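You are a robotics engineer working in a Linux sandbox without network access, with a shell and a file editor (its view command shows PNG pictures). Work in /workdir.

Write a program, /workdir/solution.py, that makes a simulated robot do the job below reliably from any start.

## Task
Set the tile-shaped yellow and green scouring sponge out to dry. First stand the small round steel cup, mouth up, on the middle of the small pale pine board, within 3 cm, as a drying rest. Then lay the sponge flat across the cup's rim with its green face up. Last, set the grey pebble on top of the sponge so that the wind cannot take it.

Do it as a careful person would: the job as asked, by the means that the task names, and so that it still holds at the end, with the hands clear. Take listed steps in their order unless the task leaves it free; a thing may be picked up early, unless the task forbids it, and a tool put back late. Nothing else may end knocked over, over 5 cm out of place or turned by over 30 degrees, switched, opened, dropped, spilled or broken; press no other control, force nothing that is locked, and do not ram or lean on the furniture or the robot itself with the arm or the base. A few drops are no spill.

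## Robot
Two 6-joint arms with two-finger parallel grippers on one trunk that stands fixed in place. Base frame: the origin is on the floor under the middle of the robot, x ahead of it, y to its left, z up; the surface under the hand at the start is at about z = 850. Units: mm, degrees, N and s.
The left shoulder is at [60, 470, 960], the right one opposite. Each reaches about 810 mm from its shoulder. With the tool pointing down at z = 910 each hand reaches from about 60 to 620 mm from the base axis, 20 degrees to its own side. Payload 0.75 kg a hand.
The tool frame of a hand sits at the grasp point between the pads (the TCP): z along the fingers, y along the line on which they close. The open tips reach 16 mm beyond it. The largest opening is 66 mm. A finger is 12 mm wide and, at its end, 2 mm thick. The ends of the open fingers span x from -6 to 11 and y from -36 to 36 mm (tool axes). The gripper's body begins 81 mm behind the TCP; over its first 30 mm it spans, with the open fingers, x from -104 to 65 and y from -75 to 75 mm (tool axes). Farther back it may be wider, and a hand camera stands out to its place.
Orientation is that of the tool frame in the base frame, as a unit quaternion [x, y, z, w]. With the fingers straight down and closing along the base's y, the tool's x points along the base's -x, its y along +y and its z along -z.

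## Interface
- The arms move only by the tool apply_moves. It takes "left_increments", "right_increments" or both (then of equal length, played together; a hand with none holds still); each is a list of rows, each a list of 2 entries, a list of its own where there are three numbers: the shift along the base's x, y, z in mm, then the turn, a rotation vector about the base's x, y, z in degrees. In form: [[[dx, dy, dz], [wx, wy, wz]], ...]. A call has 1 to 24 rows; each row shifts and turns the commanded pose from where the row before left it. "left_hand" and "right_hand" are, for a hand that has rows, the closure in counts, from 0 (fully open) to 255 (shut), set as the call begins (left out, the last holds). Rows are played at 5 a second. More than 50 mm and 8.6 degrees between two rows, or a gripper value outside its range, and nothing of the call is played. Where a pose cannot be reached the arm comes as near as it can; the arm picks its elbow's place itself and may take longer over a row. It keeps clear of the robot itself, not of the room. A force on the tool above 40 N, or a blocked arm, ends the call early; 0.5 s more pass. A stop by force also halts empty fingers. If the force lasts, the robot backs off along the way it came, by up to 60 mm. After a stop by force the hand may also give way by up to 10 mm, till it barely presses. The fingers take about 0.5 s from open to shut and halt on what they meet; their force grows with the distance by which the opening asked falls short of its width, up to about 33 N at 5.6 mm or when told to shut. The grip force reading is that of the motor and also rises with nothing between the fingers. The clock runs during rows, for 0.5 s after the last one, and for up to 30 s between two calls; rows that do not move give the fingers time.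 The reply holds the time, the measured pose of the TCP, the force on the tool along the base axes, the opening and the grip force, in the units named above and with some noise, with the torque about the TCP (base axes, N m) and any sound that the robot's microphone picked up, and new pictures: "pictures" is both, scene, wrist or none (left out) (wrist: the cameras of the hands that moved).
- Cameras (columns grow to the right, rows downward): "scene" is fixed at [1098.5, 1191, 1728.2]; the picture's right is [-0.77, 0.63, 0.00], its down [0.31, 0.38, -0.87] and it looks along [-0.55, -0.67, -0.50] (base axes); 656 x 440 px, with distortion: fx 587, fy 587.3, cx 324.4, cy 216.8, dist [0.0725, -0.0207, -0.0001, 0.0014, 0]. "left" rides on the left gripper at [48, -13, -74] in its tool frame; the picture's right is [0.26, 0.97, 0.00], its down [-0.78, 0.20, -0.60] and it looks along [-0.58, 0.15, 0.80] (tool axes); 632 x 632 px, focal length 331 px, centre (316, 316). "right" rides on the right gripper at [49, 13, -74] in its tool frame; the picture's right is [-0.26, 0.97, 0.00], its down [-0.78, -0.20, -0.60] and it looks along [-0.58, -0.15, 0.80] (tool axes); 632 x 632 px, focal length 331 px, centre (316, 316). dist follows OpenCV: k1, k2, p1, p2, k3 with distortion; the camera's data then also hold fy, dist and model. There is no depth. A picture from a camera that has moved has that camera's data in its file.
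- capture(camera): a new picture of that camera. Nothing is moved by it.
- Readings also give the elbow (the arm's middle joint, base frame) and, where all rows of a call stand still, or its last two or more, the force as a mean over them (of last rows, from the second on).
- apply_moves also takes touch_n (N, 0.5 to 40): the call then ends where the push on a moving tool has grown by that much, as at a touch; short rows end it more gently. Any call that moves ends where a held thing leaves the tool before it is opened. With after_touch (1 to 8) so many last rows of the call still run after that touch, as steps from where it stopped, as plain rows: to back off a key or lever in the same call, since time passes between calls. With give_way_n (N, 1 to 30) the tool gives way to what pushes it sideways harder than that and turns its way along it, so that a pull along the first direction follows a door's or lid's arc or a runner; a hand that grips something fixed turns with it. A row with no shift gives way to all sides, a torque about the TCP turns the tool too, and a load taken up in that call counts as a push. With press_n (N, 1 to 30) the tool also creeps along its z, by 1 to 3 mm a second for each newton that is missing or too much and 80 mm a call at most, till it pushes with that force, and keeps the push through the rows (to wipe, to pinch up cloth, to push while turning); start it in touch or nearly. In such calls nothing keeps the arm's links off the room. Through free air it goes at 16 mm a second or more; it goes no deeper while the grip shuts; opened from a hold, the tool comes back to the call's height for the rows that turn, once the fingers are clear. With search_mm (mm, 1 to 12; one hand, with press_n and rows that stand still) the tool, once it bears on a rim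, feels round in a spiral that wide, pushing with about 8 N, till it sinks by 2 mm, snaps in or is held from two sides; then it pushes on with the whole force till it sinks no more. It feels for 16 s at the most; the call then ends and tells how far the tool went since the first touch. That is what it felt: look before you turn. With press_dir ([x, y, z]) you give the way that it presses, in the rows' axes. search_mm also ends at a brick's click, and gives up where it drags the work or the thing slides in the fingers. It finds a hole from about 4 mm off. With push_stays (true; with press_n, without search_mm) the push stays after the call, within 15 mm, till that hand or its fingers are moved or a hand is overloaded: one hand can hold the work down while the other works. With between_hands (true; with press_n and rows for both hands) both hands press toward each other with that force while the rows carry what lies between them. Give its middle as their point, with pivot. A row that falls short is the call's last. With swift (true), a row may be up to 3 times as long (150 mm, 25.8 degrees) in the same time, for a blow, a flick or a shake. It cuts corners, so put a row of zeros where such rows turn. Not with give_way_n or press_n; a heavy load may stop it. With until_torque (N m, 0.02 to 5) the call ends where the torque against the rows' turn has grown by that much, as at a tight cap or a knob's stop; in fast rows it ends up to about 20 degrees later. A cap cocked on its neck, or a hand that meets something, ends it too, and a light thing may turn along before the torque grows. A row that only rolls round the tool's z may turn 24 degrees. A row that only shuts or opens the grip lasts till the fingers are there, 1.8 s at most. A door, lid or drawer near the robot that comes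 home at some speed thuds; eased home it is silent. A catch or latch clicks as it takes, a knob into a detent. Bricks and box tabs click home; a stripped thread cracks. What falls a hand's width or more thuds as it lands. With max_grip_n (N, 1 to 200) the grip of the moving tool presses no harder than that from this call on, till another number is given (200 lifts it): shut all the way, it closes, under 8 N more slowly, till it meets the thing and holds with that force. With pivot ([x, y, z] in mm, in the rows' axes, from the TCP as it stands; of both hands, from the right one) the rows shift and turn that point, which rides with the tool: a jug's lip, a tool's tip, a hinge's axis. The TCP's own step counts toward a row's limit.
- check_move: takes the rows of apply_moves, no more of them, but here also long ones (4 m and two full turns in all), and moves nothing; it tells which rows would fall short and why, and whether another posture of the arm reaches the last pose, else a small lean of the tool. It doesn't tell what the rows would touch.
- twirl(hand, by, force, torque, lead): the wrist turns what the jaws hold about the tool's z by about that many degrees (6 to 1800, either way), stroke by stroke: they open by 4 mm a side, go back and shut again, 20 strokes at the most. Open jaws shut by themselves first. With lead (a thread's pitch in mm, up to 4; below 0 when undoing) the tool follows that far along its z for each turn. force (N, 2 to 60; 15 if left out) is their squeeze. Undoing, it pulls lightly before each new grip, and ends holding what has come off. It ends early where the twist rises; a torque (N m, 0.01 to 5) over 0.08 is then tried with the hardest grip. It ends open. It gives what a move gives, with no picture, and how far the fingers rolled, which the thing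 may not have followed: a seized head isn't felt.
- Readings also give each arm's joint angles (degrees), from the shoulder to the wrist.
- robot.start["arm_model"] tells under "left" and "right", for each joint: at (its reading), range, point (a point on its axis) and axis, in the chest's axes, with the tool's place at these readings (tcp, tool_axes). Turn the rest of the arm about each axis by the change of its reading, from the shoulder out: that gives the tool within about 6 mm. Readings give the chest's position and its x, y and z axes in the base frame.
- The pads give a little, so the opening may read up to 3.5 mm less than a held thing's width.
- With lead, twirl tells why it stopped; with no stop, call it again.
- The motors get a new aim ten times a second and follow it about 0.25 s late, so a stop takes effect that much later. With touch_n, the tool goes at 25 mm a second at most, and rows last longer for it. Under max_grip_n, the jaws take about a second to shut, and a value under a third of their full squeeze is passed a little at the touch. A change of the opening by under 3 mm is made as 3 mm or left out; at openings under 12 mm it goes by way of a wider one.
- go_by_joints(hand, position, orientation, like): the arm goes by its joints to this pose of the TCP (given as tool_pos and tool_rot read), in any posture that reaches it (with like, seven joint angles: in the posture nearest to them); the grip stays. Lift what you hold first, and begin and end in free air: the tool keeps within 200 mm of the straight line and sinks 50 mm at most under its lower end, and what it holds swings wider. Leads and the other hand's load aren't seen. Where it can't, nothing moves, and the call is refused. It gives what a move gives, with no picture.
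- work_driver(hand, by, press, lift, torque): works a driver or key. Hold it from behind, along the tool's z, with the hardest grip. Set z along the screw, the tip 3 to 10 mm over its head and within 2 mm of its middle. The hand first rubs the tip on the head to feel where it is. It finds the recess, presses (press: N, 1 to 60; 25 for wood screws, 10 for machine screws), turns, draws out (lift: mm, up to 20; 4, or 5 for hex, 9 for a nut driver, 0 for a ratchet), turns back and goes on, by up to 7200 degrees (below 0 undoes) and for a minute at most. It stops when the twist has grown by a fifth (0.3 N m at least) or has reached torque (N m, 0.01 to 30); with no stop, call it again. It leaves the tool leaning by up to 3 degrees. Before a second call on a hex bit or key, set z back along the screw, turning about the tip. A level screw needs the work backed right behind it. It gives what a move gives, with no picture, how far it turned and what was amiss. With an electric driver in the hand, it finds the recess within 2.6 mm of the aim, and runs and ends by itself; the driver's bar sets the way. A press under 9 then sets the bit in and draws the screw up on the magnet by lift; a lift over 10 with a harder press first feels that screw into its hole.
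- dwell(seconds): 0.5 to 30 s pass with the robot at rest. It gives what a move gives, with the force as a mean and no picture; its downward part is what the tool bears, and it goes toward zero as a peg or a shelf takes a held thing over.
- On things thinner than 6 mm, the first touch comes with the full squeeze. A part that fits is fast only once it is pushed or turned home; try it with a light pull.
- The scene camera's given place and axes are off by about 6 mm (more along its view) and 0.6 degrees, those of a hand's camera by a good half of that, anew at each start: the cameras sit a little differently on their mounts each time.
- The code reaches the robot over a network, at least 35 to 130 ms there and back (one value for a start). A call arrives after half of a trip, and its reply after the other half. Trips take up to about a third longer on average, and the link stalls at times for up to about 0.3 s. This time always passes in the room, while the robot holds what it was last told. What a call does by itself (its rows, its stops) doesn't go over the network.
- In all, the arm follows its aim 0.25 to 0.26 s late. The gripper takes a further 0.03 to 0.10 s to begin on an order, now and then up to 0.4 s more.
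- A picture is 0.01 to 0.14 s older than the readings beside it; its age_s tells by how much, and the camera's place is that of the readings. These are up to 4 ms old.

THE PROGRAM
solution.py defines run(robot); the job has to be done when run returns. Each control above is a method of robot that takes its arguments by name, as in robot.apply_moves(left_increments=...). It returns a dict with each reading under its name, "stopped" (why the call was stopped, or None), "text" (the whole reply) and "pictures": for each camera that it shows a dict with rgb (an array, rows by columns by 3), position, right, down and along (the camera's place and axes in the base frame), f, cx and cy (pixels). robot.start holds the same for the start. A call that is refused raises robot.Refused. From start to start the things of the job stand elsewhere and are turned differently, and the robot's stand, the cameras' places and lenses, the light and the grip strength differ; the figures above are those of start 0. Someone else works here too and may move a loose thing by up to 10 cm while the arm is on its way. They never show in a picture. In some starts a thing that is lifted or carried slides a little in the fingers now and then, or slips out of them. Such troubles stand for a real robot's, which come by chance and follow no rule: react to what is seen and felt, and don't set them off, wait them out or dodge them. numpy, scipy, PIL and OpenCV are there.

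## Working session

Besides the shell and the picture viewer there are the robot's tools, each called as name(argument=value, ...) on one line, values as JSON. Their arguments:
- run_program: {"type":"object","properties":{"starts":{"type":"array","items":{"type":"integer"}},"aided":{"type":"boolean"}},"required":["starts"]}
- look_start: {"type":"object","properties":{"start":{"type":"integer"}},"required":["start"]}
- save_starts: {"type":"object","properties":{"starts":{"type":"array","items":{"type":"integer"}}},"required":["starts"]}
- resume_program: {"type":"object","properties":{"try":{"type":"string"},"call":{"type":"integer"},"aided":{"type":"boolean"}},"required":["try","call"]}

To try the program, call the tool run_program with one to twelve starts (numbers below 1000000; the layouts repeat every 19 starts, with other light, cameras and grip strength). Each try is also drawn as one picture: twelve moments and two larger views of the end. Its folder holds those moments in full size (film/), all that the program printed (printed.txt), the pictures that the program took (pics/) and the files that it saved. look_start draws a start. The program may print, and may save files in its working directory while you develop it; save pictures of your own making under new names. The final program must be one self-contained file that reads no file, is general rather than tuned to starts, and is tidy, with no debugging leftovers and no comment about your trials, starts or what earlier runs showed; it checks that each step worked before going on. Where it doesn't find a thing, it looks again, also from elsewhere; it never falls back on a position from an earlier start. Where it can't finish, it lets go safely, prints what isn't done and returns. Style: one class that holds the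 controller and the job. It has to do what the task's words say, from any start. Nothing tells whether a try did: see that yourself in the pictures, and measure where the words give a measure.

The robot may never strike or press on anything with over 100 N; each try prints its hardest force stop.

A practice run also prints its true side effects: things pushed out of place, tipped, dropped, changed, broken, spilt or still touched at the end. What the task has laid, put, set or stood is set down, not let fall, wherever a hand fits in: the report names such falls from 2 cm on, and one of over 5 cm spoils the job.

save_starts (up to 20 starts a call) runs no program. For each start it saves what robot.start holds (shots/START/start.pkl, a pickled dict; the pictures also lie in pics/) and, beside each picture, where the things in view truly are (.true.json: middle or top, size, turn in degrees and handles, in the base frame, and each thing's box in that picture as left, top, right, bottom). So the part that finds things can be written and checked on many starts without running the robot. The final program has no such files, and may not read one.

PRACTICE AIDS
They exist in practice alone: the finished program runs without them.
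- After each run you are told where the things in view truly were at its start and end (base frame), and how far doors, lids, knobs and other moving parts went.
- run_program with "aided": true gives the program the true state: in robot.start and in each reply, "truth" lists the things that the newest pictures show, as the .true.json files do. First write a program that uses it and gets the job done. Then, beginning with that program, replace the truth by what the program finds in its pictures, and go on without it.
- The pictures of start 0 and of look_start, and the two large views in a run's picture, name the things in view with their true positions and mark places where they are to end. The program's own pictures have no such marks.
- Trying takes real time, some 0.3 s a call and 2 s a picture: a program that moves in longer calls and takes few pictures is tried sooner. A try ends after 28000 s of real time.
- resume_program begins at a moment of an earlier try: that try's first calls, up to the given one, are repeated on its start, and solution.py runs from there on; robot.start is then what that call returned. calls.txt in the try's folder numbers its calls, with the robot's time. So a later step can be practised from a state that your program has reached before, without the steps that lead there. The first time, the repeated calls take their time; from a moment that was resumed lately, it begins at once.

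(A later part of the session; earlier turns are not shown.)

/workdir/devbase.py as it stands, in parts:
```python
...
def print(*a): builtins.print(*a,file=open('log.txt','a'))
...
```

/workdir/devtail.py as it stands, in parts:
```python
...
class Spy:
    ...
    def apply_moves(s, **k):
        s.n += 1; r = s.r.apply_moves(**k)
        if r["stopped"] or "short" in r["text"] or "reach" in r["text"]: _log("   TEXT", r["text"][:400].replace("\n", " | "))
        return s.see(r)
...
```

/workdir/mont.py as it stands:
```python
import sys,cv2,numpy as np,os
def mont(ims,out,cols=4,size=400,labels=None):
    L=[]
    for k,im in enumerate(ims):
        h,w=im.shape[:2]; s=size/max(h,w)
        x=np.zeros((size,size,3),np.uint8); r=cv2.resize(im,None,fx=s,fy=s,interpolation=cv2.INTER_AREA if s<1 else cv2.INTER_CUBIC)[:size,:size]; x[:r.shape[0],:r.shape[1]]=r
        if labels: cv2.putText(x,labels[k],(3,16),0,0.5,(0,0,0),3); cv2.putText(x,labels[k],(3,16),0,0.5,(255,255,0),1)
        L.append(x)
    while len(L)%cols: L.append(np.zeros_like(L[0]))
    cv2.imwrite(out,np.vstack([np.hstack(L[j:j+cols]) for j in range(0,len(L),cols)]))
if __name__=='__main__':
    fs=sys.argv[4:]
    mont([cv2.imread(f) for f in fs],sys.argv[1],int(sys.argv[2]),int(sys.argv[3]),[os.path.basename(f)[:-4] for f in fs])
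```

```bash
cd /workdir && cat job.py
```

```text
# ---------------------------------------------------------------- grips and their cost

HANDS = ("left", "right")
UPPER_ARM, FOREARM, WRIST_TO_TCP = 306.0, 300.0, 200.0
WRIST_REACH = 590.0
PARK = {"left": np.array([300.0, 520.0, 1070.0]), "right": np.array([300.0, -520.0, 1070.0])}

FULL_OPENING = 66.0
OPENING = {"cup": 46.0, "sponge": FULL_OPENING, "pebble": FULL_OPENING}
HELD_WIDTH = {"cup": (2.0, 16.0), "sponge": (38.0, 58.0), "pebble": (34.0, 62.0)}
SPONGE_SQUEEZED = 46.0
TIP_HEIGHT = {"cup": 7.0, "sponge": 6.0, "pebble": 4.0}
RADIUS = {"cup": 37.0, "sponge": 52.0, "pebble": 30.0}
THICKNESS = {"cup": 31.0, "sponge": 30.0, "pebble": 35.0}
BEST_TILT = {"cup": 20.0, "sponge": 32.0, "pebble": 15.0}

# Points on the underside of the fingers and of the gripper's body, in the tool frame.
GRIPPER = np.vstack([grid([-6, 11], [-36, 36], [16]).reshape(-1, 3),
                     grid([-14, 16], [-51, 51], [-20]).reshape(-1, 3),
                     grid([-25, 25], [-66, 66], [-50]).reshape(-1, 3),
                     grid([-104, -60, -20, 25, 65], [-75, -38, 0, 38, 75], [-81]).reshape(-1, 3),
                     grid([65], [-75, -38, 0, 38, 75], [-111, -150]).reshape(-1, 3)])


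def tool_axes(heading, tilt):
    """The tool leaning from straight down toward the heading, its fingers closing across that heading."""
    side, along = way(heading + 90), way(heading) * np.sin(np.radians(tilt)) - UP * np.cos(np.radians(tilt))
    return np.c_[np.cross(side, along), side, along]


def tilting(normal):
    """The least turn that takes the vertical to the normal."""
    return turn(unit(np.cross(UP, normal)) * slant(normal))


def slant(normal):
    return np.degrees(np.arccos(np.clip(normal[2], -1, 1)))


def nearest_turn(heading, wanted):
    """The heading or its opposite, whichever is nearer to the wanted one."""
    return wanted + (heading - wanted + 90) % 180 - 90


def grip_pose(kind, target, heading, tilt, side):
    """Where the tool takes a thing: the cup by its wall on one side, the others across their width."""
    axes = tool_axes(heading, tilt)
    up = TIP_HEIGHT[kind] - axes[2] @ [8, 0, 16] - PLACE_HEIGHT[kind]
    ahead = {"cup": -0.08 * tilt, "sponge": -18.0, "pebble": -up * np.tan(np.radians(tilt))}[kind]
    offset = way(heading) * ahead + way(heading + 90) * side * (RIM_RADIUS - 2.5) + UP * up
    lean = tilting(target.axes[:, 2])
    return target.place + lean @ offset, lean @ axes


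def posture_cost(shoulder, tcp, axes):
    """How awkward a pose is for the arm: stretched, with a straight or turned-over wrist, or twisted."""
    to_wrist = tcp - WRIST_TO_TCP * axes[:, 2] - shoulder
    reach, bearing = np.linalg.norm(to_wrist), heading_of(to_wrist)
    twist = abs((heading_of(axes[:, 1]) - 90 - bearing + 180) % 360 - 180)
    if reach > WRIST_REACH or twist > 130:
        return np.inf
    pitch = np.arcsin(to_wrist[2] / reach) - np.arccos((FOREARM ** 2 + reach ** 2 - UPPER_ARM ** 2) / (2 * FOREARM * reach))
    bend = np.degrees(np.arccos(np.clip(axes[:, 2] @ (way(bearing) * np.cos(pitch) + UP * np.sin(pitch)), -1, 1)))
    under = axes[:, 2] @ (way(bearing) * np.sin(pitch) - UP * np.cos(pitch))
    return max(0, reach - 570) / 5 + max(0, 25 - bend) * 0.6 + max(0, -under) * 60 + (twist / 45) ** 2


def beyond_board(board, points):
    """How far points lie outside the board in plan; negative within it."""
    return (np.abs((points - board.place) @ board.axes) - BOARD / 2)[..., :2].max(-1)


# ---------------------------------------------------------------- the controller and the job

class SpongeDrying:
    """Looks, plans, carries and checks until cup, sponge and pebble are stacked on the board.

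    The arm's readings are some degrees and millimetres off, so every grip and every placing is aimed
    from the picture of the hand that makes it. A step that goes wrong raises RuntimeError, after which
    the hands clear away and the job goes on from what is then seen.
    """

    def __init__(self, robot):
        self.robot = robot
        self.now = dict(robot.start)
        chest = np.array(self.now["chest position"])
        self.shoulder = {hand: chest + self.now["arm_model"][hand]["point"][1] for hand in HANDS}
        self.lag = {hand: np.zeros(3) for hand in HANDS}
        self.lean = {hand: np.eye(3) for hand in HANDS}
        self.camera = {hand: self.camera_in_tool(hand, robot.start["pictures"][hand]) for hand in HANDS}
        self.board = None
        self.known = {}
        self.scene_shift = np.zeros(3)
        self.held = None
        self.done = []

    # ------------------------------------------------------------ moving

    def tcp(self, hand):
        return np.array(self.now[hand + "_tool_pos"], float)

    def width(self, hand):
        return self.now[hand + "_grip_width"]

    def read_axes(self, hand):
        return Rotation.from_quat(self.now[hand + "_tool_rot"]).as_matrix()

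    def swivel(self, hand):
        return turn(UP * heading_of(self.tcp(hand) - WRIST_TO_TCP * self.read_axes(hand)[:, 2] - self.shoulder[hand]))

    def axes(self, hand):
        """The tool's axes, corrected by the lean that the pictures have shown."""
        swivel = self.swivel(hand)
        return swivel @ self.lean[hand] @ swivel.T @ self.read_axes(hand)

    def play(self, hand, rows, **options):
        for first in range(0, len(rows), 24):
            self.now.update(self.robot.apply_moves(**{hand + "_increments": rows[first:first + 24]}, **options))
            if self.now["stopped"]:
                self.lag[hand] = np.zeros(3)
                raise RuntimeError(f"the {hand} hand was stopped: {self.now['stopped']}")

    def shift(self, hand, shift, rotvec=np.zeros(3)):
        """Shift and turn the tool's aim, easing in and out, and keep count of how far the tool trails it."""
        pace, spin = (14, 3.5) if self.held else (30, 5.5)
        progress = np.linspace(0, 1, 2 + int(max(np.linalg.norm(shift) / pace, np.linalg.norm(rotvec) / spin)))
        shares = np.r_[np.diff(progress ** 2 * (3 - 2 * progress)), 0]
        before = self.tcp(hand)
        self.play(hand, [[(shift * share).tolist(), (rotvec * share).tolist()] for share in shares])
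        self.lag[hand] = self.lag[hand] + shift - (self.tcp(hand) - before)

    def step(self, hand, place, axes=None):
        """One move by what is missing between the measured pose and the wanted one."""
        rotvec = np.zeros(3) if axes is None else rotvec_of(axes @ self.axes(hand).T)
        self.shift(hand, place - self.tcp(hand), rotvec)
        if np.linalg.norm(self.lag[hand]) > 55:
            self.shift(hand, -self.lag[hand])
            self.lag[hand] = np.zeros(3)
            raise RuntimeError(f"the {hand} hand does not get where it is sent")

    def reach(self, hand, place, axes, across=6.0, high=8.0):
        """Step until the tool is within the tolerances, in plan and in height."""
        for _ in range(5):
            missing = place - self.tcp(hand)
            askew = np.linalg.norm(rotvec_of(axes @ self.axes(hand).T))
            if np.linalg.norm(missing[:2]) < across and abs(missing[2]) < high and askew < max(1.5, across):
                return
            if abs(missing[2]) < high:
                missing[2] = 0
            self.step(hand, self.tcp(hand) + missing, axes)

    def rise(self, hand, height):
        """Go straight up to at least about that height."""
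        start = self.tcp(hand)
        for _ in range(4):
            if self.tcp(hand)[2] > height - 4:
                return
            slack = np.clip(12 - self.lag[hand][2], 0, 20)
            self.step(hand, np.r_[start[:2], height + slack])

    def travel(self, hand, place, axes):
        """Take the empty hand to a pose, clear of the things on the way."""
        clear = max([TABLE_Z + 40] + [each.place[2] + 20 for each in self.known.values()]) + 35
        self.rise(hand, min(clear, place[2]))
        if apart(place, self.tcp(hand)) > 120:
            self.step(hand, np.r_[place[:2], max(place[2], clear) + 15], axes)
        self.reach(hand, place, axes, 10, 12)

    def lower(self, hand, place, axes, feel=0.0):
        """Sink to a place, correcting sideways, and up to `feel` farther; tell whether something firm was met."""
        sinking, stalled = False, 0.0
        for _ in range(24):
            height = self.tcp(hand)[2]
            left = height - place[2] + feel
            if left < 1:
                break
            drop = min(left + (0 if sinking else 3), max(4.0, 0.45 * (height - place[2])))
            self.step(hand, np.r_[place[:2], height - drop], axes)
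            short = drop - (height - self.tcp(hand)[2])
            stalled = stalled + short if short > 0.55 * drop and sinking and height < place[2] + 14 else 0.0
            sinking |= short < 0.4 * drop
            if stalled > 5 or self.lag[hand][2] < -22:
                self.shift(hand, UP * max(stalled, 5))
                return True
        return False

    def set_fingers(self, hand, opening, force=200, rows=3):
        count = int(round(255 * (1 - opening / FULL_OPENING)))
        self.play(hand, [[[0, 0, 0], [0, 0, 0]]] * rows, max_grip_n=force, **{hand + "_hand": count})

    def park(self, *hands):
        for hand in hands:
            if np.linalg.norm(self.tcp(hand) - PARK[hand]) > 40:
                self.travel(hand, PARK[hand], tool_axes(0, 0))
            if self.width(hand) < FULL_OPENING - 2:
                self.set_fingers(hand, FULL_OPENING)

    # ------------------------------------------------------------ looking

    def camera_in_tool(self, hand, picture):
        axes = self.read_axes(hand)
        return SimpleNamespace(place=(picture["position"] - self.tcp(hand)) @ axes, shift=np.zeros(3),
                               axes=np.array([picture["right"], picture["down"], picture["along"]]) @ axes,
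                               brightest=picture["rgb"], pictures=0)

    def capture(self, camera):
        return self.robot.capture(camera=camera)["pictures"][camera]

    def hand_view(self, hand):
        """A new picture of the hand's camera, with the fingers masked out."""
        picture, camera = self.capture(hand), self.camera[hand]
        if self.width(hand) > FULL_OPENING - 0.5 and camera.pictures < 8:
            camera.brightest = np.maximum(camera.brightest, picture["rgb"])
            camera.pictures += 1
            camera.shift = mount_shift(make_view({**picture, "rgb": camera.brightest}, camera.place, camera.axes), FULL_OPENING)
        view = make_view(picture, camera.place + camera.shift, camera.axes)
        for side in (-1, 1):
            hide(view, finger_points(self.width(hand), side), 4)
        axes = self.axes(hand)
        view.place, view.axes = self.tcp(hand) + axes @ view.place, view.axes @ axes.T
        return view

    def support_height(self, place):
        return TABLE_Z + BOARD[2] * (beyond_board(self.board, place) < 0)

    def search(self, view, kind, around, span, heights):
        """The best match for a thing in a hand's view, within the span of a place, or None."""
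        if kind == "sponge":
            found = [each for each in sponge_candidates(view, np.mean(heights), 25, 10) if each.score > 0.75]
        else:
            steps = np.arange(-span, span + 1, 3.0)
            guesses = round_candidates(view, kind, grid(steps + around[0], steps + around[1], heights))
            found = [fit_round(view, kind, guess, 20, 10) for guess in guesses[:2] if guess.score > 0.45]
            found = [each for each in found if each.score > 0.55]
        if kind == "pebble" and "cup" in self.known and "sponge" not in self.done:
            found = [each for each in found if apart(each.place, self.known["cup"].place) > 45]
        found = [each for each in found if apart(each.place, around) < 1.5 * span and in_work_area(each.place)
                 and min(heights) - 25 < each.place[2] < max(heights) + 25]
        return found[0] if found else None

    def follow(self, view, kind, guess):
        """A thing's pose from a near guess, or None if it is not there."""
        if kind == "sponge":
            found = follow_sponge(view, guess, 15, 10)
            return found if found.score > 0.7 and np.linalg.norm(found.place - guess.place) < 25 else None
        field = edge_field(view, 2.0 * pixels_per_mm(view, guess.place))
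        steps = np.arange(-14, 15, 2.0)
        places = guess.place + grid(steps, steps, [-6, 0, 6] if kind == "cup" else [0]).reshape(-1, 3)
        scores = round_scores(view, field, kind, places, guess.axes)
        if scores.max() < 0.25:
            return None
        found = fit_round(view, kind, thing(places[scores.argmax()], guess.axes), 10 if kind == "cup" else 5, 5)
        return found if found.score > 0.4 else None

    def note(self, hand, kind, seen):
        """Remember a sighting. A cup or sponge that looks about level shows how the hand truly leans."""
        swivel, tcp = self.swivel(hand), self.tcp(hand)
        righting = tilting(seen.axes[:, 2]).T
        lean = swivel.T @ righting @ swivel @ self.lean[hand]
        if kind == "pebble":
            seen = thing(seen.place, righting @ seen.axes)
        elif slant(lean[:, 2]) < 9:
            self.lean[hand] = lean
            seen = thing(tcp + righting @ (seen.place - tcp), righting @ seen.axes)
        self.known[kind] = seen
        return seen

    def look_pose(self, hand, place):
        """The most upright pose in reach from which the hand's camera has the place in full view, or None."""
        heading = heading_of(place - self.shoulder[hand])
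        for tilt, back in ((0, 30), (10, 30), (20, 20), (30, 20), (35, 40), (35, 90)):
            axes = tool_axes(heading, tilt)
            tcp = place - 125 * axes[:, 2] - way(heading) * back
            if posture_cost(self.shoulder[hand], tcp + UP * 20, axes) < np.inf:
                return tcp, axes
        return None

    def look_for(self, hand, kind, around):
        """Look down on a place with one hand and search its surroundings."""
        pose = self.look_pose(hand, around)
        if pose is None:
            return None
        self.park(*set(HANDS) - {hand})
        self.travel(hand, *pose)
        lowest = TABLE_Z + PLACE_HEIGHT[kind]
        seen = self.search(self.hand_view(hand), kind, around, 135, np.arange(lowest - 12, max(lowest, around[2]) + 30, 15))
        return seen and self.note(hand, kind, seen)

    def scene_candidates(self, view, kind, height):
        """Matches in the scene picture, as the hands would place them."""
        if kind == "sponge":
            found = sponge_candidates(view, height, 0.5, 0.3)
        else:
            found = round_candidates(view, kind, grid(np.arange(*WORK_AREA[0], 3), np.arange(*WORK_AREA[1], 3), [height]))
        if kind == "pebble" and "cup" in self.known:
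            found = [each for each in found if apart(each.place + self.scene_shift, self.known["cup"].place) > 45]
        return [thing(each.place + self.scene_shift, each.axes, each.score) for each in found if each.score > 0.33]
< truncated lines 300-310 >
...        found = kind not in self.done and self.scene_candidates(view, kind, TABLE_Z + PLACE_HEIGHT[kind])
            if found:
                self.known[kind] = found[0]
        return view

    def nearer_hand(self, place):
        return min(HANDS, key=lambda hand: apart(place, self.shoulder[hand]))

    def locate(self, kind, hand=None):
        """Find a thing with a hand's camera: where it was last seen, by the scene picture, or all over the table."""
        def leads():
            height = TABLE_Z + PLACE_HEIGHT[kind]
            if kind in self.known:
                yield self.known[kind].place
            yield from (each.place for each in self.scene_candidates(self.survey(), kind, height)[:3])
            yield from grid([400, 590], [270, 90, -90, -290], [height]).reshape(-1, 3)

        for place in leads():
            looker = hand if hand and self.look_pose(hand, place) else self.nearer_hand(place)
            if self.look_for(looker, kind, place):
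                return looker
        self.known.pop(kind, None)
        raise RuntimeError(f"the {kind} is not to be found")

    def tie_scene(self, kind):
        """Learn how the scene camera's places differ from the hands', from a thing that both see."""
        seen = self.known[kind]
        found = self.scene_candidates(make_view(self.capture("scene")), kind, self.support_height(seen.place) + PLACE_HEIGHT[kind])
        for each in found:
            if each.score > 0.45 and apart(each.place, seen.place) < 45:
                change = (seen.place - each.place) * [1, 1, 0]
                self.scene_shift = self.scene_shift + change
                self.board.place = self.board.place + change
                return

    # ------------------------------------------------------------ planning

    def room_around(self, points, ignore):
        """The least gap between the points and the other things."""
        gaps = [np.maximum(apart(points, each.place) - RADIUS[kind],
                           points[:, 2] - (each.place[2] - PLACE_HEIGHT[kind] + THICKNESS[kind])).min()
                for kind, each in self.known.items() if kind not in ignore]
        if points[:, 2].min() < self.board.place[2] and beyond_board(self.board, points[points[:, 2].argmin()]) > 0:
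            gaps.append(np.maximum(beyond_board(self.board, points), points[:, 2] - self.board.place[2]).min() + 10)
        return min(gaps, default=np.inf)

    def grip_options(self, kind, target, headings, ignore):
        """For each hand, tilt and side, the cost and the heading of the best grip on a thing so placed."""
        options = {}
        for hand, tilt, side in product(HANDS, range(0, 46, 5), (-1, 1) if kind == "cup" else (0,)):
            bearing = heading_of(target.place - self.shoulder[hand])
            for heading, cost in headings or [(bearing + off, 0) for off in (0, -20, 20, -45, 45)]:
                tcp, axes = grip_pose(kind, target, heading, tilt, side)
                above = tcp + UP * 50 - way(bearing) * 8
                cost += max(posture_cost(self.shoulder[hand], place, axes) for place in (tcp, above))
                if cost < options.get((hand, tilt, side), (np.inf,))[0]:
                    cost += max(0, 25 - self.room_around(tcp + GRIPPER @ axes.T, ignore)) ** 2 / 10
                    options[hand, tilt, side] = min(options.get((hand, tilt, side), (np.inf,)), (cost, heading))
        return options

    def free_spots(self, kind):
        """Places on the board and on the table between the things where a thing may be set down for a while."""
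        edge = BOARD[:2] / 2 - 40
        on_board = self.board.place + grid(*(np.linspace(-each, each, 3) for each in edge), [0]).reshape(-1, 3) @ self.board.axes.T
        start = self.known[kind].place
        on_table = [np.r_[(start + (self.board.place - start) * share)[:2], TABLE_Z] for share in (0.3, 0.45, 0.6)]
        spots = [*on_board, *(spot for spot in on_table if beyond_board(self.board, spot) > RADIUS[kind] + 15)]
        return [spot for spot in spots if all(apart(spot, each.place) > RADIUS[kind] + RADIUS[other] + 12
                                              for other, each in self.known.items() if other != kind)]

    def plan(self, kind, goal):
        """Choose hand and grip for taking a thing to its goal, or to a spot on the way if that is too awkward.

        Without a goal, the thing is only set aside.
        """
        def headings(yaw):
            offsets = {"cup": [], "sponge": [0], "pebble": [0, -15, 15, -30, 30]}[kind]
            return [(yaw + half + off, (off / 12) ** 2) for off in offsets for half in (0, 180)]

        def join(takes, puts, spot):
            plans = [SimpleNamespace(cost=takes[key][0] + puts[key][0] + ((key[1] - BEST_TILT[kind]) / 10) ** 2,
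                                     kind=kind, hand=key[0], tilt=key[1], side=key[2],
                                     take=takes[key][1], put=puts[key][1], spot=spot)
                     for key in takes.keys() & puts.keys()]
            return min(plans, key=lambda each: each.cost, default=SimpleNamespace(cost=np.inf))

        seen, stack = self.known[kind], STACK[:STACK.index(kind) + 1]
        lifted = lambda spot: thing(spot + UP * PLACE_HEIGHT[kind])
        below = [each for each in stack if each == kind or apart(self.known[each].place, seen.place) < 40]
        takes = self.grip_options(kind, seen, headings(heading_of(seen.axes[:, 0])), below)
        puts = {} if goal is None else self.grip_options(kind, lifted(goal), None, stack)
        best = join(takes, puts, None)
        if best.cost > DETOUR_COST:
            for spot, yaw in product(self.free_spots(kind), [0] if kind == "cup" else range(-60, 91, 30)):
                there = self.grip_options(kind, lifted(spot), headings(yaw)[:2], [kind])
                plan = join(takes, there, spot)
                plan.cost += 0 if goal is None else DETOUR_COST + join(there, puts, None).cost
                best = min(best, plan, key=lambda each: each.cost)
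        if best.cost == np.inf:
            raise RuntimeError(f"no hand can carry the {kind}")
        return best

    # ------------------------------------------------------------ carrying

    def take(self, plan):
        """Come down on the thing, looking again on the way, and grip it."""
        hand, kind = plan.hand, plan.kind

        def pose():
            seen = self.known[kind]
            heading = nearest_turn(heading_of(seen.axes[:, 0]), plan.take) if kind == "sponge" else plan.take
            return grip_pose(kind, seen, heading, plan.tilt, plan.side)

        def look():
            seen = self.follow(self.hand_view(hand), kind, self.known[kind])
            if seen is None:
                raise RuntimeError(f"the {kind} is no longer where it was")
            self.note(hand, kind, seen)

        place, axes = pose()
        self.travel(hand, place + UP * 90 - way(plan.take) * 25, axes)
        look()
        if kind == "cup":
            self.set_fingers(hand, OPENING[kind])
        place, axes = pose()
        self.reach(hand, place + UP * 58, axes, 4, 8)
        look()
        place, axes = pose()
        self.lower(hand, place + UP * 36, axes)
        for _ in range(4):
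            look()
            place, axes = pose()
            off = place - self.tcp(hand)
            if abs(off @ axes[:, 1]) < (1.2 if kind == "sponge" else 3) and apart(place, self.tcp(hand)) < 5:
                break
            self.reach(hand, np.r_[place[:2], max(self.tcp(hand)[2] - 1, place[2] + 30)], axes, 1.2, 5)
        self.lower(hand, place, axes)
        if self.tcp(hand)[2] > place[2] + 8:
            raise RuntimeError(f"the fingers do not get round the {kind}")
        if kind == "sponge":
            self.set_fingers(hand, SPONGE_SQUEEZED, rows=4)
        else:
            self.set_fingers(hand, 0, force=25, rows=7)
        if not HELD_WIDTH[kind][0] < self.width(hand) < HELD_WIDTH[kind][1]:
            raise RuntimeError(f"the grip missed the {kind}")
        seen, axes = self.known.pop(kind), self.axes(hand)
        in_tool = (seen.place - self.tcp(hand)) @ axes
        in_tool[1] = (seen.place - place) @ axes[:, 1]
        self.held = SimpleNamespace(hand=hand, kind=kind, place=in_tool, axes=axes.T @ seen.axes)

    def held_pose(self):
        axes = self.axes(self.held.hand)
        return thing(self.tcp(self.held.hand) + axes @ self.held.place, axes @ self.held.axes)

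    def put_pose(self, plan, spot):
        """The tool's pose that has the held thing level on the spot."""
        axes = tool_axes(plan.put, plan.tilt)
        axes = tilting(axes @ self.held.axes[:, 2]).T @ axes
        return spot + UP * PLACE_HEIGHT[plan.kind] - axes @ self.held.place, axes

    def carry(self, plan, place, axes):
        """Lift the held thing just clear of all on its way, and take it to above a pose."""
        hand, kind = plan.hand, plan.kind
        start, first = self.tcp(hand), self.axes(hand)
        rotvec = rotvec_of(axes @ first.T)
        stages = 1 + int(max(apart(place, start) / 110, np.linalg.norm(rotvec) / 40))
        hang = start[2] - self.held_pose().place[2] + PLACE_HEIGHT[kind]
        body = np.vstack([GRIPPER, self.held.place + (grid([-1, 0, 1], [-1, 0, 1], [0]).reshape(-1, 3) * 0.8 * RADIUS[kind]
                                                      - UP * PLACE_HEIGHT[kind]) @ self.held.axes.T])

        def along(share, height):
            return np.r_[(start + (place - start) * share)[:2], height], turn(rotvec * share) @ first

        def clear_height(stage):
            poses = [along(share, 0) for share in np.linspace(stage, stage + 1, 6) / stages]
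            points = np.vstack([tcp + body @ turned.T for tcp, turned in poses])
            height = max(self.board.place[2] + hang, start[2] * (stage == 0), place[2] * (stage == stages - 1)) + 22
            while self.room_around(points + UP * height, []) < 22:
                height += 4
            return height

        for stage in range(stages):
            height = clear_height(stage)
            self.rise(hand, height)
            self.step(hand, *along((stage + 1) / stages, max(height, self.tcp(hand)[2] - 8)))

    def view_past_held(self, hand):
        view, held = self.hand_view(hand), self.held_pose()
        if self.held.kind == "sponge":
            hide(view, sponge_corners(held, SPONGE[2]), 12)
        else:
            hide(view, outline("pebble", held.place, held.axes, view.place, 24), 14)
        return view

    def put(self, plan, spot, onto=None):
        """Set the held thing down on a spot, or on another thing as the hand sees it, and let go."""
        hand, kind = plan.hand, plan.kind
        place, axes = self.put_pose(plan, spot)
        if onto:
            self.carry(plan, place + UP * 30 - way(plan.put) * 25, axes)
            for height, back in ((65, 25), (35, 8)):
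                self.reach(hand, place + UP * height - way(plan.put) * back, axes, 5, 8)
                view = self.view_past_held(hand)
                guess = self.known[onto]
                seen = (height < 50 and self.follow(view, onto, guess)) or self.search(view, onto, guess.place, 30 if height < 50 else 120, guess.place[2] + np.array([-12, 0, 12]))
                if seen:
                    spot = self.note(hand, onto, seen).place
                    place, axes = self.put_pose(plan, spot)
        else:
            self.carry(plan, place, axes)
        self.reach(hand, place + UP * 22, axes, 3, 12)
        self.lower(hand, place, axes, feel=2 if onto else 16)
        self.let_go()

    def let_go(self):
        hand, kind = self.held.hand, self.held.kind
        self.known[kind], self.held = self.held_pose(), None
        self.set_fingers(hand, 30 if kind == "cup" else FULL_OPENING, rows=4)
        self.rise(hand, self.tcp(hand)[2] + 45)
        if kind == "cup":
            self.set_fingers(hand, FULL_OPENING)

    def bring(self, kind, goal, onto=None):
        """Find a thing and take it to the spot that goal() gives, if need be by way of the other hand."""
        for _ in range(3):
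            plan = self.plan(kind, goal()) if kind in self.known else None
            looker = self.locate(kind, plan and plan.hand)
            if kind == "cup":
                self.tie_scene(kind)
            plan = self.plan(kind, goal())
            if plan.hand != looker and not self.look_for(plan.hand, kind, self.known[kind].place):
                continue
            self.take(plan)
            if plan.spot is None:
                self.put(plan, goal(), onto)
                return plan.hand
            self.put(plan, plan.spot)
            if goal() is None:
                return plan.hand
        raise RuntimeError(f"the {kind} did not get to its place")

    def recover(self):
        """After a mishap: set down what is still held, open the fingers and lift the hands."""
        if self.held:
            hand, held = self.held.hand, self.held_pose()
            self.set_fingers(hand, self.width(hand), rows=1) if False else None
            self.known[self.held.kind] = thing(np.r_[held.place[:2], TABLE_Z + PLACE_HEIGHT[self.held.kind]], held.axes)
            self.held = None
        for hand in HANDS:
            if np.linalg.norm(self.tcp(hand) - PARK[hand]) > 40:
                if self.width(hand) < 28 or self.width(hand) > 36:
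                    self.set_fingers(hand, 30 if self.width(hand) < 28 else FULL_OPENING)
                self.rise(hand, self.tcp(hand)[2] + 45)

    # ------------------------------------------------------------ the job

    def stand_cup(self):
        hand = self.bring("cup", lambda: self.board.place)
        self.look_for(hand, "cup", self.known["cup"].place)
        self.done.append("cup")
        view = self.survey()
        found = self.scene_candidates(view, "cup", self.board.place[2] + PLACE_HEIGHT["cup"])
        print("cup off", found[0].place - self.board.place)

    def lay_sponge(self):
        hand = self.bring("sponge", lambda: self.known["cup"].place, "cup")
        self.look_for(hand, "sponge", self.known["sponge"].place)
        self.done.append("sponge")
        self.survey()

    def weigh_down(self):
        hand = self.bring("pebble", lambda: self.known["sponge"].place, "sponge")
        self.look_for(hand, "pebble", self.known["pebble"].place)
        self.done.append("pebble")
        self.survey()

    def run(self):
        for _ in range(8):
            try:
                self.survey()
                for step in (self.stand_cup, self.lay_sponge, self.weigh_down)[len(self.done):]:
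                    step()
                return
            except (RuntimeError, self.robot.Refused) as trouble:
                print("Trying again:", trouble)
                self.recover()


STACK = ["cup", "sponge", "pebble"]
DETOUR_COST = 25.0


def run(robot):
    SpongeDrying(robot).run()
```

```bash
cd /workdir && cat devtail.py show.py t7.py && ls runs
```

```text
# ================================================================ development logging
import pickle, traceback
np.set_printoptions(suppress=True, linewidth=200, precision=1)
NAME = {"cup": "pastry ring", "pebble": "cloth weight", "sponge": "scouring sponge", "board": "pine board"}
def _log(*a):
    with open("log.txt", "a") as f: print(*a, file=f)
class Spy:
    def __init__(s, r): s.r = r; s.start = r.start; s.Refused = r.Refused; s.T = {}; s.n = 0; s.see(r.start)
    def see(s, r):
        for o in r.get("truth") or []: s.T[o["name"]] = o
        return r
    def apply_moves(s, **k):
        s.n += 1; r = s.r.apply_moves(**k)
        if r["stopped"] or "short" in r["text"] or "reach" in r["text"]: _log("   TEXT", r["text"][:400].replace("\n", " | "))
        return s.see(r)
    def capture(s, **k): s.n += 1; return s.see(s.r.capture(**k))
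class Dev(SpongeDrying):
    def __init__(s, r):
        s.views = []; s.fits = []; super().__init__(Spy(r))
    def true(s, kind):
        o = s.robot.T.get(NAME[kind])
        if not o: return None
        if "corners" in o: return np.mean(o["corners"], 0) + UP
        return np.array(o["centre"]) + UP * {"cup": 15.5, "pebble": 0.5, "board": 8}[kind]
    def capture(s, c):
        p = super().capture(c); s.rgb = p["rgb"]; s.pic = p; return p
    def hand_view(s, h):
        v = super().hand_view(h); v.n = s.robot.n; s.view = v
        s.views.append(dict(n=v.n, hand=h, pic=s.pic, place=v.place, axes=v.axes, free=v.free, tcp=s.tcp(h), tool=s.axes(h), width=s.width(h), held=s.held and (s.held.kind, s.held_pose().__dict__), truth=dict(s.robot.T), fits=[]))
        return v
    def rec(s, how, kind, f, guess):
        if s.views: s.views[-1]["fits"].append((how, kind, f and f.__dict__, guess))
        t = s.true(kind)
        _log(f"#{s.robot.n} {how} {kind}", "NONE" if f is None else f"{f.place} sc {f.score:.2f} slant {slant(f.axes[:, 2]):.1f} yaw {heading_of(f.axes[:, 0]) % 180:.0f}" + ("" if t is None else f" -true {f.place - t}"))
        return f
    def search(s, v, kind, around, *a): return s.rec("search", kind, super().search(v, kind, around, *a), dict(place=around))
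    def follow(s, v, kind, g): return s.rec("follow", kind, super().follow(v, kind, g), dict(g.__dict__))
    def shift(s, h, d, *a):
        super().shift(h, d, *a); _log(f"      #{s.robot.n} {h[0]} by {d} at {s.tcp(h)} lag {s.lag[h]} w {s.width(h)} q5 {s.now[h + '_joint angles'][4:6]}")
    def set_fingers(s, h, *a, **k):
        super().set_fingers(h, *a, **k); _log(f"#{s.robot.n} fingers {h} {s.width(h)} F {s.now[h + '_grasp_force']}")
        if s.width(h) < 62 or s.tcp(h)[2] < 975: s.peek(h)
    def peek(s, h):
        if PEEK:
            c = s.camera[h]; n = c.pictures; c.pictures = 99; s.hand_view(h); c.pictures = n
            _log("   true", {k: s.true(k) for k in STACK}, [s.robot.T.get(NAME[k], {}).get("tilt") for k in STACK], "tcp", s.tcp(h))
    def lower(s, h, *a, **k):
        r = super().lower(h, *a, **k); _log(f"#{s.robot.n} lowered, met {r}, over goal {s.tcp(h) - a[0]}")
        if s.held: s.peek(h)
        return r
    def plan(s, *a):
        p = super().plan(*a); _log(f"#{s.robot.n} t={s.now['time']} PLAN", {k: (round(float(v), 1) if isinstance(v, float) else v) for k, v in p.__dict__.items()}); return p
    def survey(s):
        v = super().survey(); _log(f"#{s.robot.n} survey board", s.board.place, {k: x.place for k, x in s.known.items()}, "shift", s.scene_shift); return v
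    def recover(s):
        _log(f"#{s.robot.n} TROUBLE", traceback.format_exc().splitlines()[-1]); super().recover()
def run(robot):
    d = Dev(robot)
    try: d.run()
    except Exception: _log(traceback.format_exc()); print(traceback.format_exc()[-600:])
    finally:
        for v in d.views: v["free"] = np.packbits(v["free"] > .5); v["pic"] = dict(v["pic"], rgb=cv2.imencode(".png", v["pic"]["rgb"])[1])
        pickle.dump(d.views, open("views.pkl", "wb")); _log("END t", d.now["time"], "calls", d.robot.n)
PEEK = True
import sys,pickle,numpy as np,cv2
from vis import *
from mont import mont
def load(d): 
    V=pickle.load(open(f'runs/{d}/views.pkl','rb'))
    for w in V:
        w['pic']['rgb']=cv2.imdecode(w['pic']['rgb'],1); w['free']=np.unpackbits(w['free'])[:632*632].reshape(632,632).astype(np.float32)
    return V
def view(w):
    v=make_view(w['pic'],w['place'],w['axes']); v.free=w['free'].copy(); return v
def dots(im,v,k,f,col):
    f=SimpleNamespace(**f); P=sponge_corners(f,GREEN_LAYER) if k=='sponge' else outline(k,f.place,f.axes,v.place,24)
    for q in project(v,P): cv2.circle(im,tuple(np.clip(q,-99,999).round().astype(int)),4,col,-1)
def draw(w):
    v=view(w); im=(w['pic']['rgb'][...,::-1]*(.7+.3*v.free[...,None])).astype(np.uint8).copy()
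    if w['held']: dots(im,v,*w['held'],(255,255,0))
    for how,k,f,g in w['fits']:
        if f: dots(im,v,k,f,(255,0,255))
    return im
if __name__=='__main__':
    V=load(sys.argv[1]); a,b=(int(sys.argv[2]),int(sys.argv[3])) if len(sys.argv)>2 else (0,9999)
    V=[w for w in V if a<=w['n']<=b]; size=int(sys.argv[4]) if len(sys.argv)>4 else 260
    M=[]
    for w in V:
        im=cv2.resize(draw(w)[:470],(size,size*470//632),interpolation=cv2.INTER_AREA); t=f"{w['n']} {w['hand'][0]} {w['width']:.0f}"
        cv2.putText(im,t,(3,14),0,.5,(0,0,0),3); cv2.putText(im,t,(3,14),0,.5,(0,255,255),1); M.append(im)
    c=min(len(M),1600//size)
    while len(M)%c: M.append(M[0]*0)
    cv2.imwrite('pics/a.png',np.vstack([np.hstack(M[j:j+c]) for j in range(0,len(M),c)]))
from lib import *
import solution as S, time
from solution import *
class R: pass
for i in range(19):
    r=R(); r.start=start(i); j=SpongeDrying(r); T=truth(i); b=T['pine board']
    j.board=thing(np.r_[b['centre'][:2],865],turn(UP*(b['yaw']+90)))
    k=np.array(T['scouring sponge']['corners']); e=k[1]-k[0]
    if np.linalg.norm(e)<70: e=k[2]-k[1]
    j.known={'cup':thing(np.r_[T['pastry ring']['centre'][:2],881]),'sponge':thing(k.mean(0)+UP,turn(UP*heading_of(e))),'pebble':thing(T['cloth weight']['centre'],turn(UP*T['cloth weight']['yaw']))}
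    g=j.board.place; o=f'{i}'; t=time.time()
    for kind in STACK:
        for _ in range(3):
            p=j.plan(kind,g); o+=f" | {kind[0]} {p.hand[0]} t{p.tilt} {(p.take+180)%360-180:.0f}>{p.put:.0f} c{p.cost:.0f}"
            if p.spot is None: break
            o+=f' via {p.spot[:2].round()}'; j.known[kind]=thing(p.spot+UP*PLACE_HEIGHT[kind],turn(UP*p.put))
        g=g+UP*PLACE_HEIGHT[kind]; j.known[kind]=thing(g)
    print(o,round(time.time()-t,1))
002_start0
003_start0
004_start12
004_start16
004_start2
004_start4
004_start7
004_start9
005_start0
005_start4
005_start9
```

```bash
cd /workdir && sed -n 296,315p job.py && grep -v "^      #" runs/005_start4/log.txt | cut -c1-260 | head -70
```

```text
            found = round_candidates(view, kind, grid(np.arange(*WORK_AREA[0], 3), np.arange(*WORK_AREA[1], 3), [height]))
        if kind == "pebble" and "cup" in self.known:
            found = [each for each in found if apart(each.place + self.scene_shift, self.known["cup"].place) > 45]
        return [thing(each.place + self.scene_shift, each.axes, each.score) for each in found if each.score > 0.33]

    def survey(self):
        """With the hands out of the way, find the board and the loose things in the scene picture."""
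        self.park(*HANDS)
        view = make_view(self.capture("scene"))
        board = find_board(view)
        if board is None:
            raise RuntimeError("the board is not in sight")
        self.board = thing(board.place + self.scene_shift, board.axes)
        for kind in STACK:
            found = kind not in self.done and self.scene_candidates(view, kind, TABLE_Z + PLACE_HEIGHT[kind])
            if found:
                self.known[kind] = found[0]
        return view

    def nearer_hand(self, place):
#5 survey board [471. -16. 865.] {'cup': array([553.5, 213.5, 881. ]), 'sponge': array([ 546.7, -341.4,  880. ]), 'pebble': array([439.5, 210.5, 867.5])} shift [0. 0. 0.]
#5 t=7.8 PLAN {'cost': 0.3, 'kind': 'cup', 'hand': 'left', 'tilt': 25, 'side': -1, 'take': -27.4, 'put': -49.8, 'spot': None}
#8 search cup [553.6 213.6 879.4] sc 0.93 slant 4.1 yaw 180 -true [-0.4  1.6 -1.1]
#9 t=15.2 PLAN {'cost': 0.3, 'kind': 'cup', 'hand': 'left', 'tilt': 25, 'side': -1, 'take': -26.5, 'put': -48.9, 'spot': None}
#12 follow cup [558.1 218.6 882.2] sc 0.89 slant 4.2 yaw 180 -true [4.1 6.6 1.7]
#13 fingers left 46.0 F 0.1
   true {'cup': array([554. , 212. , 880.5]), 'sponge': array([ 549., -333.,  880.]), 'pebble': array([439. , 213. , 867.5])} [0, None, 0] tcp [521.4 202.1 964. ]
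#17 follow cup [559.9 214.4 875.6] sc 0.92 slant 1.3 yaw 0 -true [ 5.9  2.4 -4.9]
#22 lowered, met False, over goal [ 0.1  1.  -1.2]
#23 follow cup [554.2 215.  880.1] sc 0.76 slant 1.9 yaw 0 -true [ 0.2  3.  -0.4]
#27 lowered, met False, over goal [-0.3  0.4  0.9]
#28 fingers left 3.9 F 21.5
   true {'cup': array([551. , 208. , 880.5]), 'sponge': array([ 549., -333.,  880.]), 'pebble': array([439. , 213. , 867.5])} [0, None, 0] tcp [538.  186.9 874.7]
#43 lowered, met True, over goal [-1.2  1.4  0.2]
   true {'cup': array([470. , -14. , 895.5]), 'sponge': array([ 549., -333.,  880.]), 'pebble': array([439. , 213. , 867.5])} [0, None, 0] tcp [450.3 -27.5 890.6]
#45 fingers left 30.4 F 0.1
   true {'cup': array([470. , -14. , 895.5]), 'sponge': array([ 549., -333.,  880.]), 'pebble': array([439. , 213. , 867.5])} [0, None, 0] tcp [450.  -27.7 890.8]
#49 fingers left 66.0 F 0.1
   true {'cup': array([470. , -14. , 895.5]), 'sponge': array([ 549., -333.,  880.]), 'pebble': array([439. , 213. , 867.5])} [0, None, 0] tcp [451.8 -25.9 946.6]
#54 search cup [472.4 -15.5 890.2] sc 0.99 slant 3.4 yaw 0 -true [ 2.4 -1.5 -5.3]
#57 survey board [477.7  -9.5 865. ] {'sponge': array([ 553.4, -334.8,  880. ]), 'pebble': array([446.2, 217. , 867.5]), 'cup': array([466.2, -11.6, 886.8])} shift [6.7 6.5 0. ]
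#57 t=71.7 PLAN {'cost': 4.1, 'kind': 'sponge', 'hand': 'right', 'tilt': 30, 'side': 0, 'take': 298.3, 'put': 48.5, 'spot': None}
#59 search sponge [ 544.9 -332.5  877.9] sc 1.00 slant 2.6 yaw 121 -true [-4.1  0.5 -2.1]
#59 t=76.5 PLAN {'cost': 3.9, 'kind': 'sponge', 'hand': 'right', 'tilt': 30, 'side': 0, 'take': 301.2, 'put': 48.5, 'spot': None}
#61 follow sponge [ 547.6 -333.7  877.3] sc 1.00 slant 3.6 yaw 121 -true [-1.4 -0.7 -2.7]
#63 follow sponge [ 550.6 -337.6  880. ] sc 1.00 slant 0.5 yaw 121 -true [ 1.6 -4.6  0. ]
#68 lowered, met False, over goal [ 0.3 -0.8  0.4]
#69 follow sponge [ 550.2 -337.2  880.3] sc 1.00 slant 0.3 yaw 121 -true [ 1.2 -4.2  0.3]
#74 lowered, met False, over goal [-1.   0.5 -1.5]
   TEXT time: 95.0 | left_tool_pos: [297.8, 521.3, 1075.9] | left_tool_rot: [0.002, 1.0, 0.017, 0.023] | left_wrist_force: [-2.3, -1.4, -3.0] | left_mean force: [4.86, 1.45, 1.03] | left_wrist_torque: [0.12, -0.17, 0.0] | left_grip_width: 66.0 | left_grasp_for
#75 TROUBLE RuntimeError: the right hand was stopped: stopped in row 2 (right hand): the held thing left the tool; the commanded pose is now the measured one
#76 fingers right 65.5 F 0.0
   true {'cup': array([470. , -14. , 895.5]), 'sponge': array([ 548.5, -334. ,  880. ]), 'pebble': array([439. , 213. , 867.5])} [0, None, 0] tcp [ 540.3 -322.1  872.4]
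#82 survey board [477.7  -9.5 865. ] {'sponge': array([ 552.5, -332. ,  880. ]), 'pebble': array([446.2, 217. , 867.5]), 'cup': array([466.2, -11.6, 886.8])} shift [6.7 6.5 0. ]
#82 t=103.2 PLAN {'cost': 4.0, 'kind': 'sponge', 'hand': 'right', 'tilt': 30, 'side': 0, 'take': 299.6, 'put': 48.5, 'spot': None}
#84 search sponge [ 551.4 -327.4  879.8] sc 1.00 slant 2.3 yaw 123 -true [ 3.2  2.9 -0.2]
#84 t=107.8 PLAN {'cost': 3.8, 'kind': 'sponge', 'hand': 'right', 'tilt': 30, 'side': 0, 'take': 302.9, 'put': 48.5, 'spot': None}
#86 follow sponge [ 548.1 -331.6  877.9] sc 1.00 slant 2.9 yaw 122 -true [-0.2 -1.3 -2.1]
#88 follow sponge [ 550.2 -334.3  880. ] sc 1.00 slant 0.4 yaw 122 -true [ 2.  -4.1  0. ]
#92 lowered, met False, over goal [ 0.4 -0.9 -1.8]
#93 follow sponge [ 549.7 -334.2  880.2] sc 1.00 slant 0.3 yaw 122 -true [ 1.5 -3.9  0.2]
#98 lowered, met False, over goal [ 0.5  1.2 -0.4]
   TEXT time: 124.4 | left_tool_pos: [297.5, 521.2, 1076.0] | left_tool_rot: [0.001, 1.0, 0.016, 0.023] | left_wrist_force: [0.0, -0.6, -0.5] | left_mean force: [0.09, -0.45, -0.45] | left_wrist_torque: [0.05, -0.1, 0.05] | left_grip_width: 66.0 | left_grasp_f
#99 TROUBLE RuntimeError: the right hand was stopped: stopped in row 1 (right hand): the held thing left the tool; the commanded pose is now the measured one
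#100 fingers right 66.0 F 0.0
   true {'cup': array([470. , -14. , 895.5]), 'sponge': array([ 549. , -330.2,  880. ]), 'pebble': array([439. , 213. , 867.5])} [0, None, 0] tcp [ 540.1 -318.5  872.5]
#106 survey board [477.7  -9.5 865. ] {'sponge': array([ 552.6, -317. ,  880. ]), 'pebble': array([446.2, 217. , 867.5]), 'cup': array([466.2, -11.6, 886.8])} shift [6.7 6.5 0. ]
#106 t=132.6 PLAN {'cost': 3.2, 'kind': 'sponge', 'hand': 'right', 'tilt': 30, 'side': 0, 'take': 310.4, 'put': 48.5, 'spot': None}
#109 search sponge [ 550.7 -312.7  880.6] sc 1.00 slant 1.5 yaw 134 -true [3.2 1.8 0.6]
#109 t=138.2 PLAN {'cost': 3.0, 'kind': 'sponge', 'hand': 'right', 'tilt': 30, 'side': 0, 'take': 314.2, 'put': 48.5, 'spot': None}
#111 follow sponge [ 550.1 -315.9  877.8] sc 1.00 slant 1.6 yaw 133 -true [ 2.6 -1.4 -2.2]
#114 follow sponge [ 549.5 -319.7  879.2] sc 1.00 slant 0.4 yaw 133 -true [ 2.  -5.2 -0.8]
#118 lowered, met False, over goal [-1.3 -0.4 -0.8]
#119 follow sponge [ 549.4 -319.4  879.4] sc 1.00 slant 0.3 yaw 133 -true [ 1.9 -4.9 -0.6]
#122 follow sponge [ 549.3 -319.2  879.3] sc 1.00 slant 0.1 yaw 133 -true [ 1.8 -4.7 -0.7]
#127 lowered, met False, over goal [-0.4  0.6 -0.6]
   TEXT time: 158.5 | left_tool_pos: [297.4, 521.2, 1075.9] | left_tool_rot: [0.0, 1.0, 0.016, 0.023] | left_wrist_force: [-0.5, -0.7, 0.0] | left_mean force: [-0.19, -0.25, -0.12] | left_wrist_torque: [0.03, 0.03, 0.01] | left_grip_width: 66.0 | left_grasp_fo
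#128 TROUBLE RuntimeError: the right hand was stopped: stopped in row 1 (right hand): the held thing left the tool; the commanded pose is now the measured one
#129 fingers right 65.6 F 0.1
   true {'cup': array([470. , -14. , 895.5]), 'sponge': array([ 547.8, -315.5,  880. ]), 'pebble': array([439. , 213. , 867.5])} [0, None, 0] tcp [ 537.3 -306.8  872.4]
#135 survey board [477.7  -9.5 865. ] {'sponge': array([ 552.9, -317.8,  880.1]), 'pebble': array([446.2, 217. , 867.5]), 'cup': array([466.2, -11.6, 886.8])} shift [6.7 6.5 0. ]
#135 t=166.8 PLAN {'cost': 3.2, 'kind': 'sponge', 'hand': 'right', 'tilt': 30, 'side': 0, 'take': 310.2, 'put': 48.5, 'spot': None}
#138 search sponge [ 550.7 -312.2  880.6] sc 1.00 slant 1.3 yaw 134 -true [3.2 3.  0.6]
#138 t=172.4 PLAN {'cost': 3.0, 'kind': 'sponge', 'hand': 'right', 'tilt': 30, 'side': 0, 'take': 314.3, 'put': 48.5, 'spot': None}
#140 follow sponge [ 550.4 -316.   877.7] sc 1.00 slant 2.0 yaw 134 -true [ 2.9 -0.7 -2.3]
#142 follow sponge [ 549.6 -320.   879. ] sc 1.00 slant 0.4 yaw 133 -true [ 2.1 -4.8 -1. ]
#146 lowered, met False, over goal [ 0.4 -0.   0.6]
#147 follow sponge [ 549.4 -319.9  879.3] sc 1.00 slant 0.4 yaw 133 -true [ 1.9 -4.6 -0.7]
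#152 lowered, met False, over goal [-0.3 -0.2 -1.5]
   TEXT time: 188.7 | left_tool_pos: [297.4, 521.2, 1075.9] | left_tool_rot: [0.001, 1.0, 0.016, 0.023] | left_wrist_force: [0.9, -0.6, 0.2] | left_mean force: [-0.03, 0.08, -0.21] | left_wrist_torque: [-0.04, 0.01, 0.02] | left_grip_width: 66.0 | left_grasp_f
```

View /workdir/start0/pics/000_scene.png

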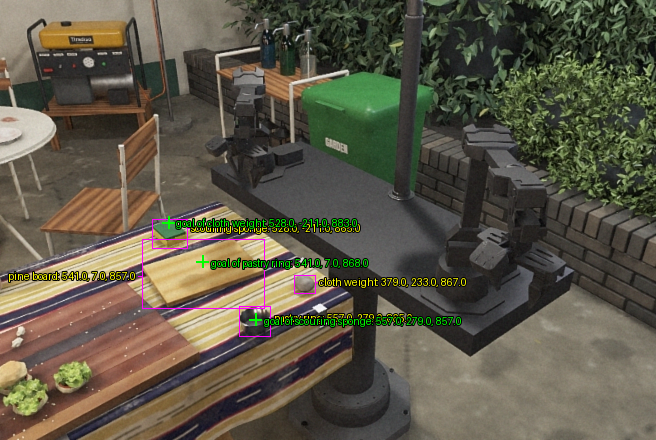

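```bash
cd /workdir && sed -n 70,78p runs/005_start4/calls.txt | cut -c1-200; python show.py 005_start4 69 100 400
cat > solution.py <<'E'
import numpy as np
def run(robot):
    Z=[[0,0,0],[0,0,0]]
    def go(tag,**k):
        r=robot.apply_moves(**k); print(tag,r['time'],r['right_tool_pos'],'w',r['right_grip_width'],'F',r['right_grasp_force'],r['stopped'], r['text'].split('\n')[-1][:150]); return r
    for w in (62,58,54,50,46,42,38,34,30):
        go(w,right_increments=[Z]*3,right_hand=int(255*(1-w/66)))
    go('up',right_increments=[[[0,0,8],[0,0,0]]]*8,pictures='wrist')
    go('wait',right_increments=[Z]*8,pictures='both')
E
```

```text
70 89.2 s apply_moves
71 90.3 s apply_moves
72 91.4 s apply_moves
73 92.4 s apply_moves
74 93.4 s apply_moves
75 95.0 s apply_moves
76 96.4 s apply_moves
77 96.6 s capture
78 97.8 s apply_moves
```

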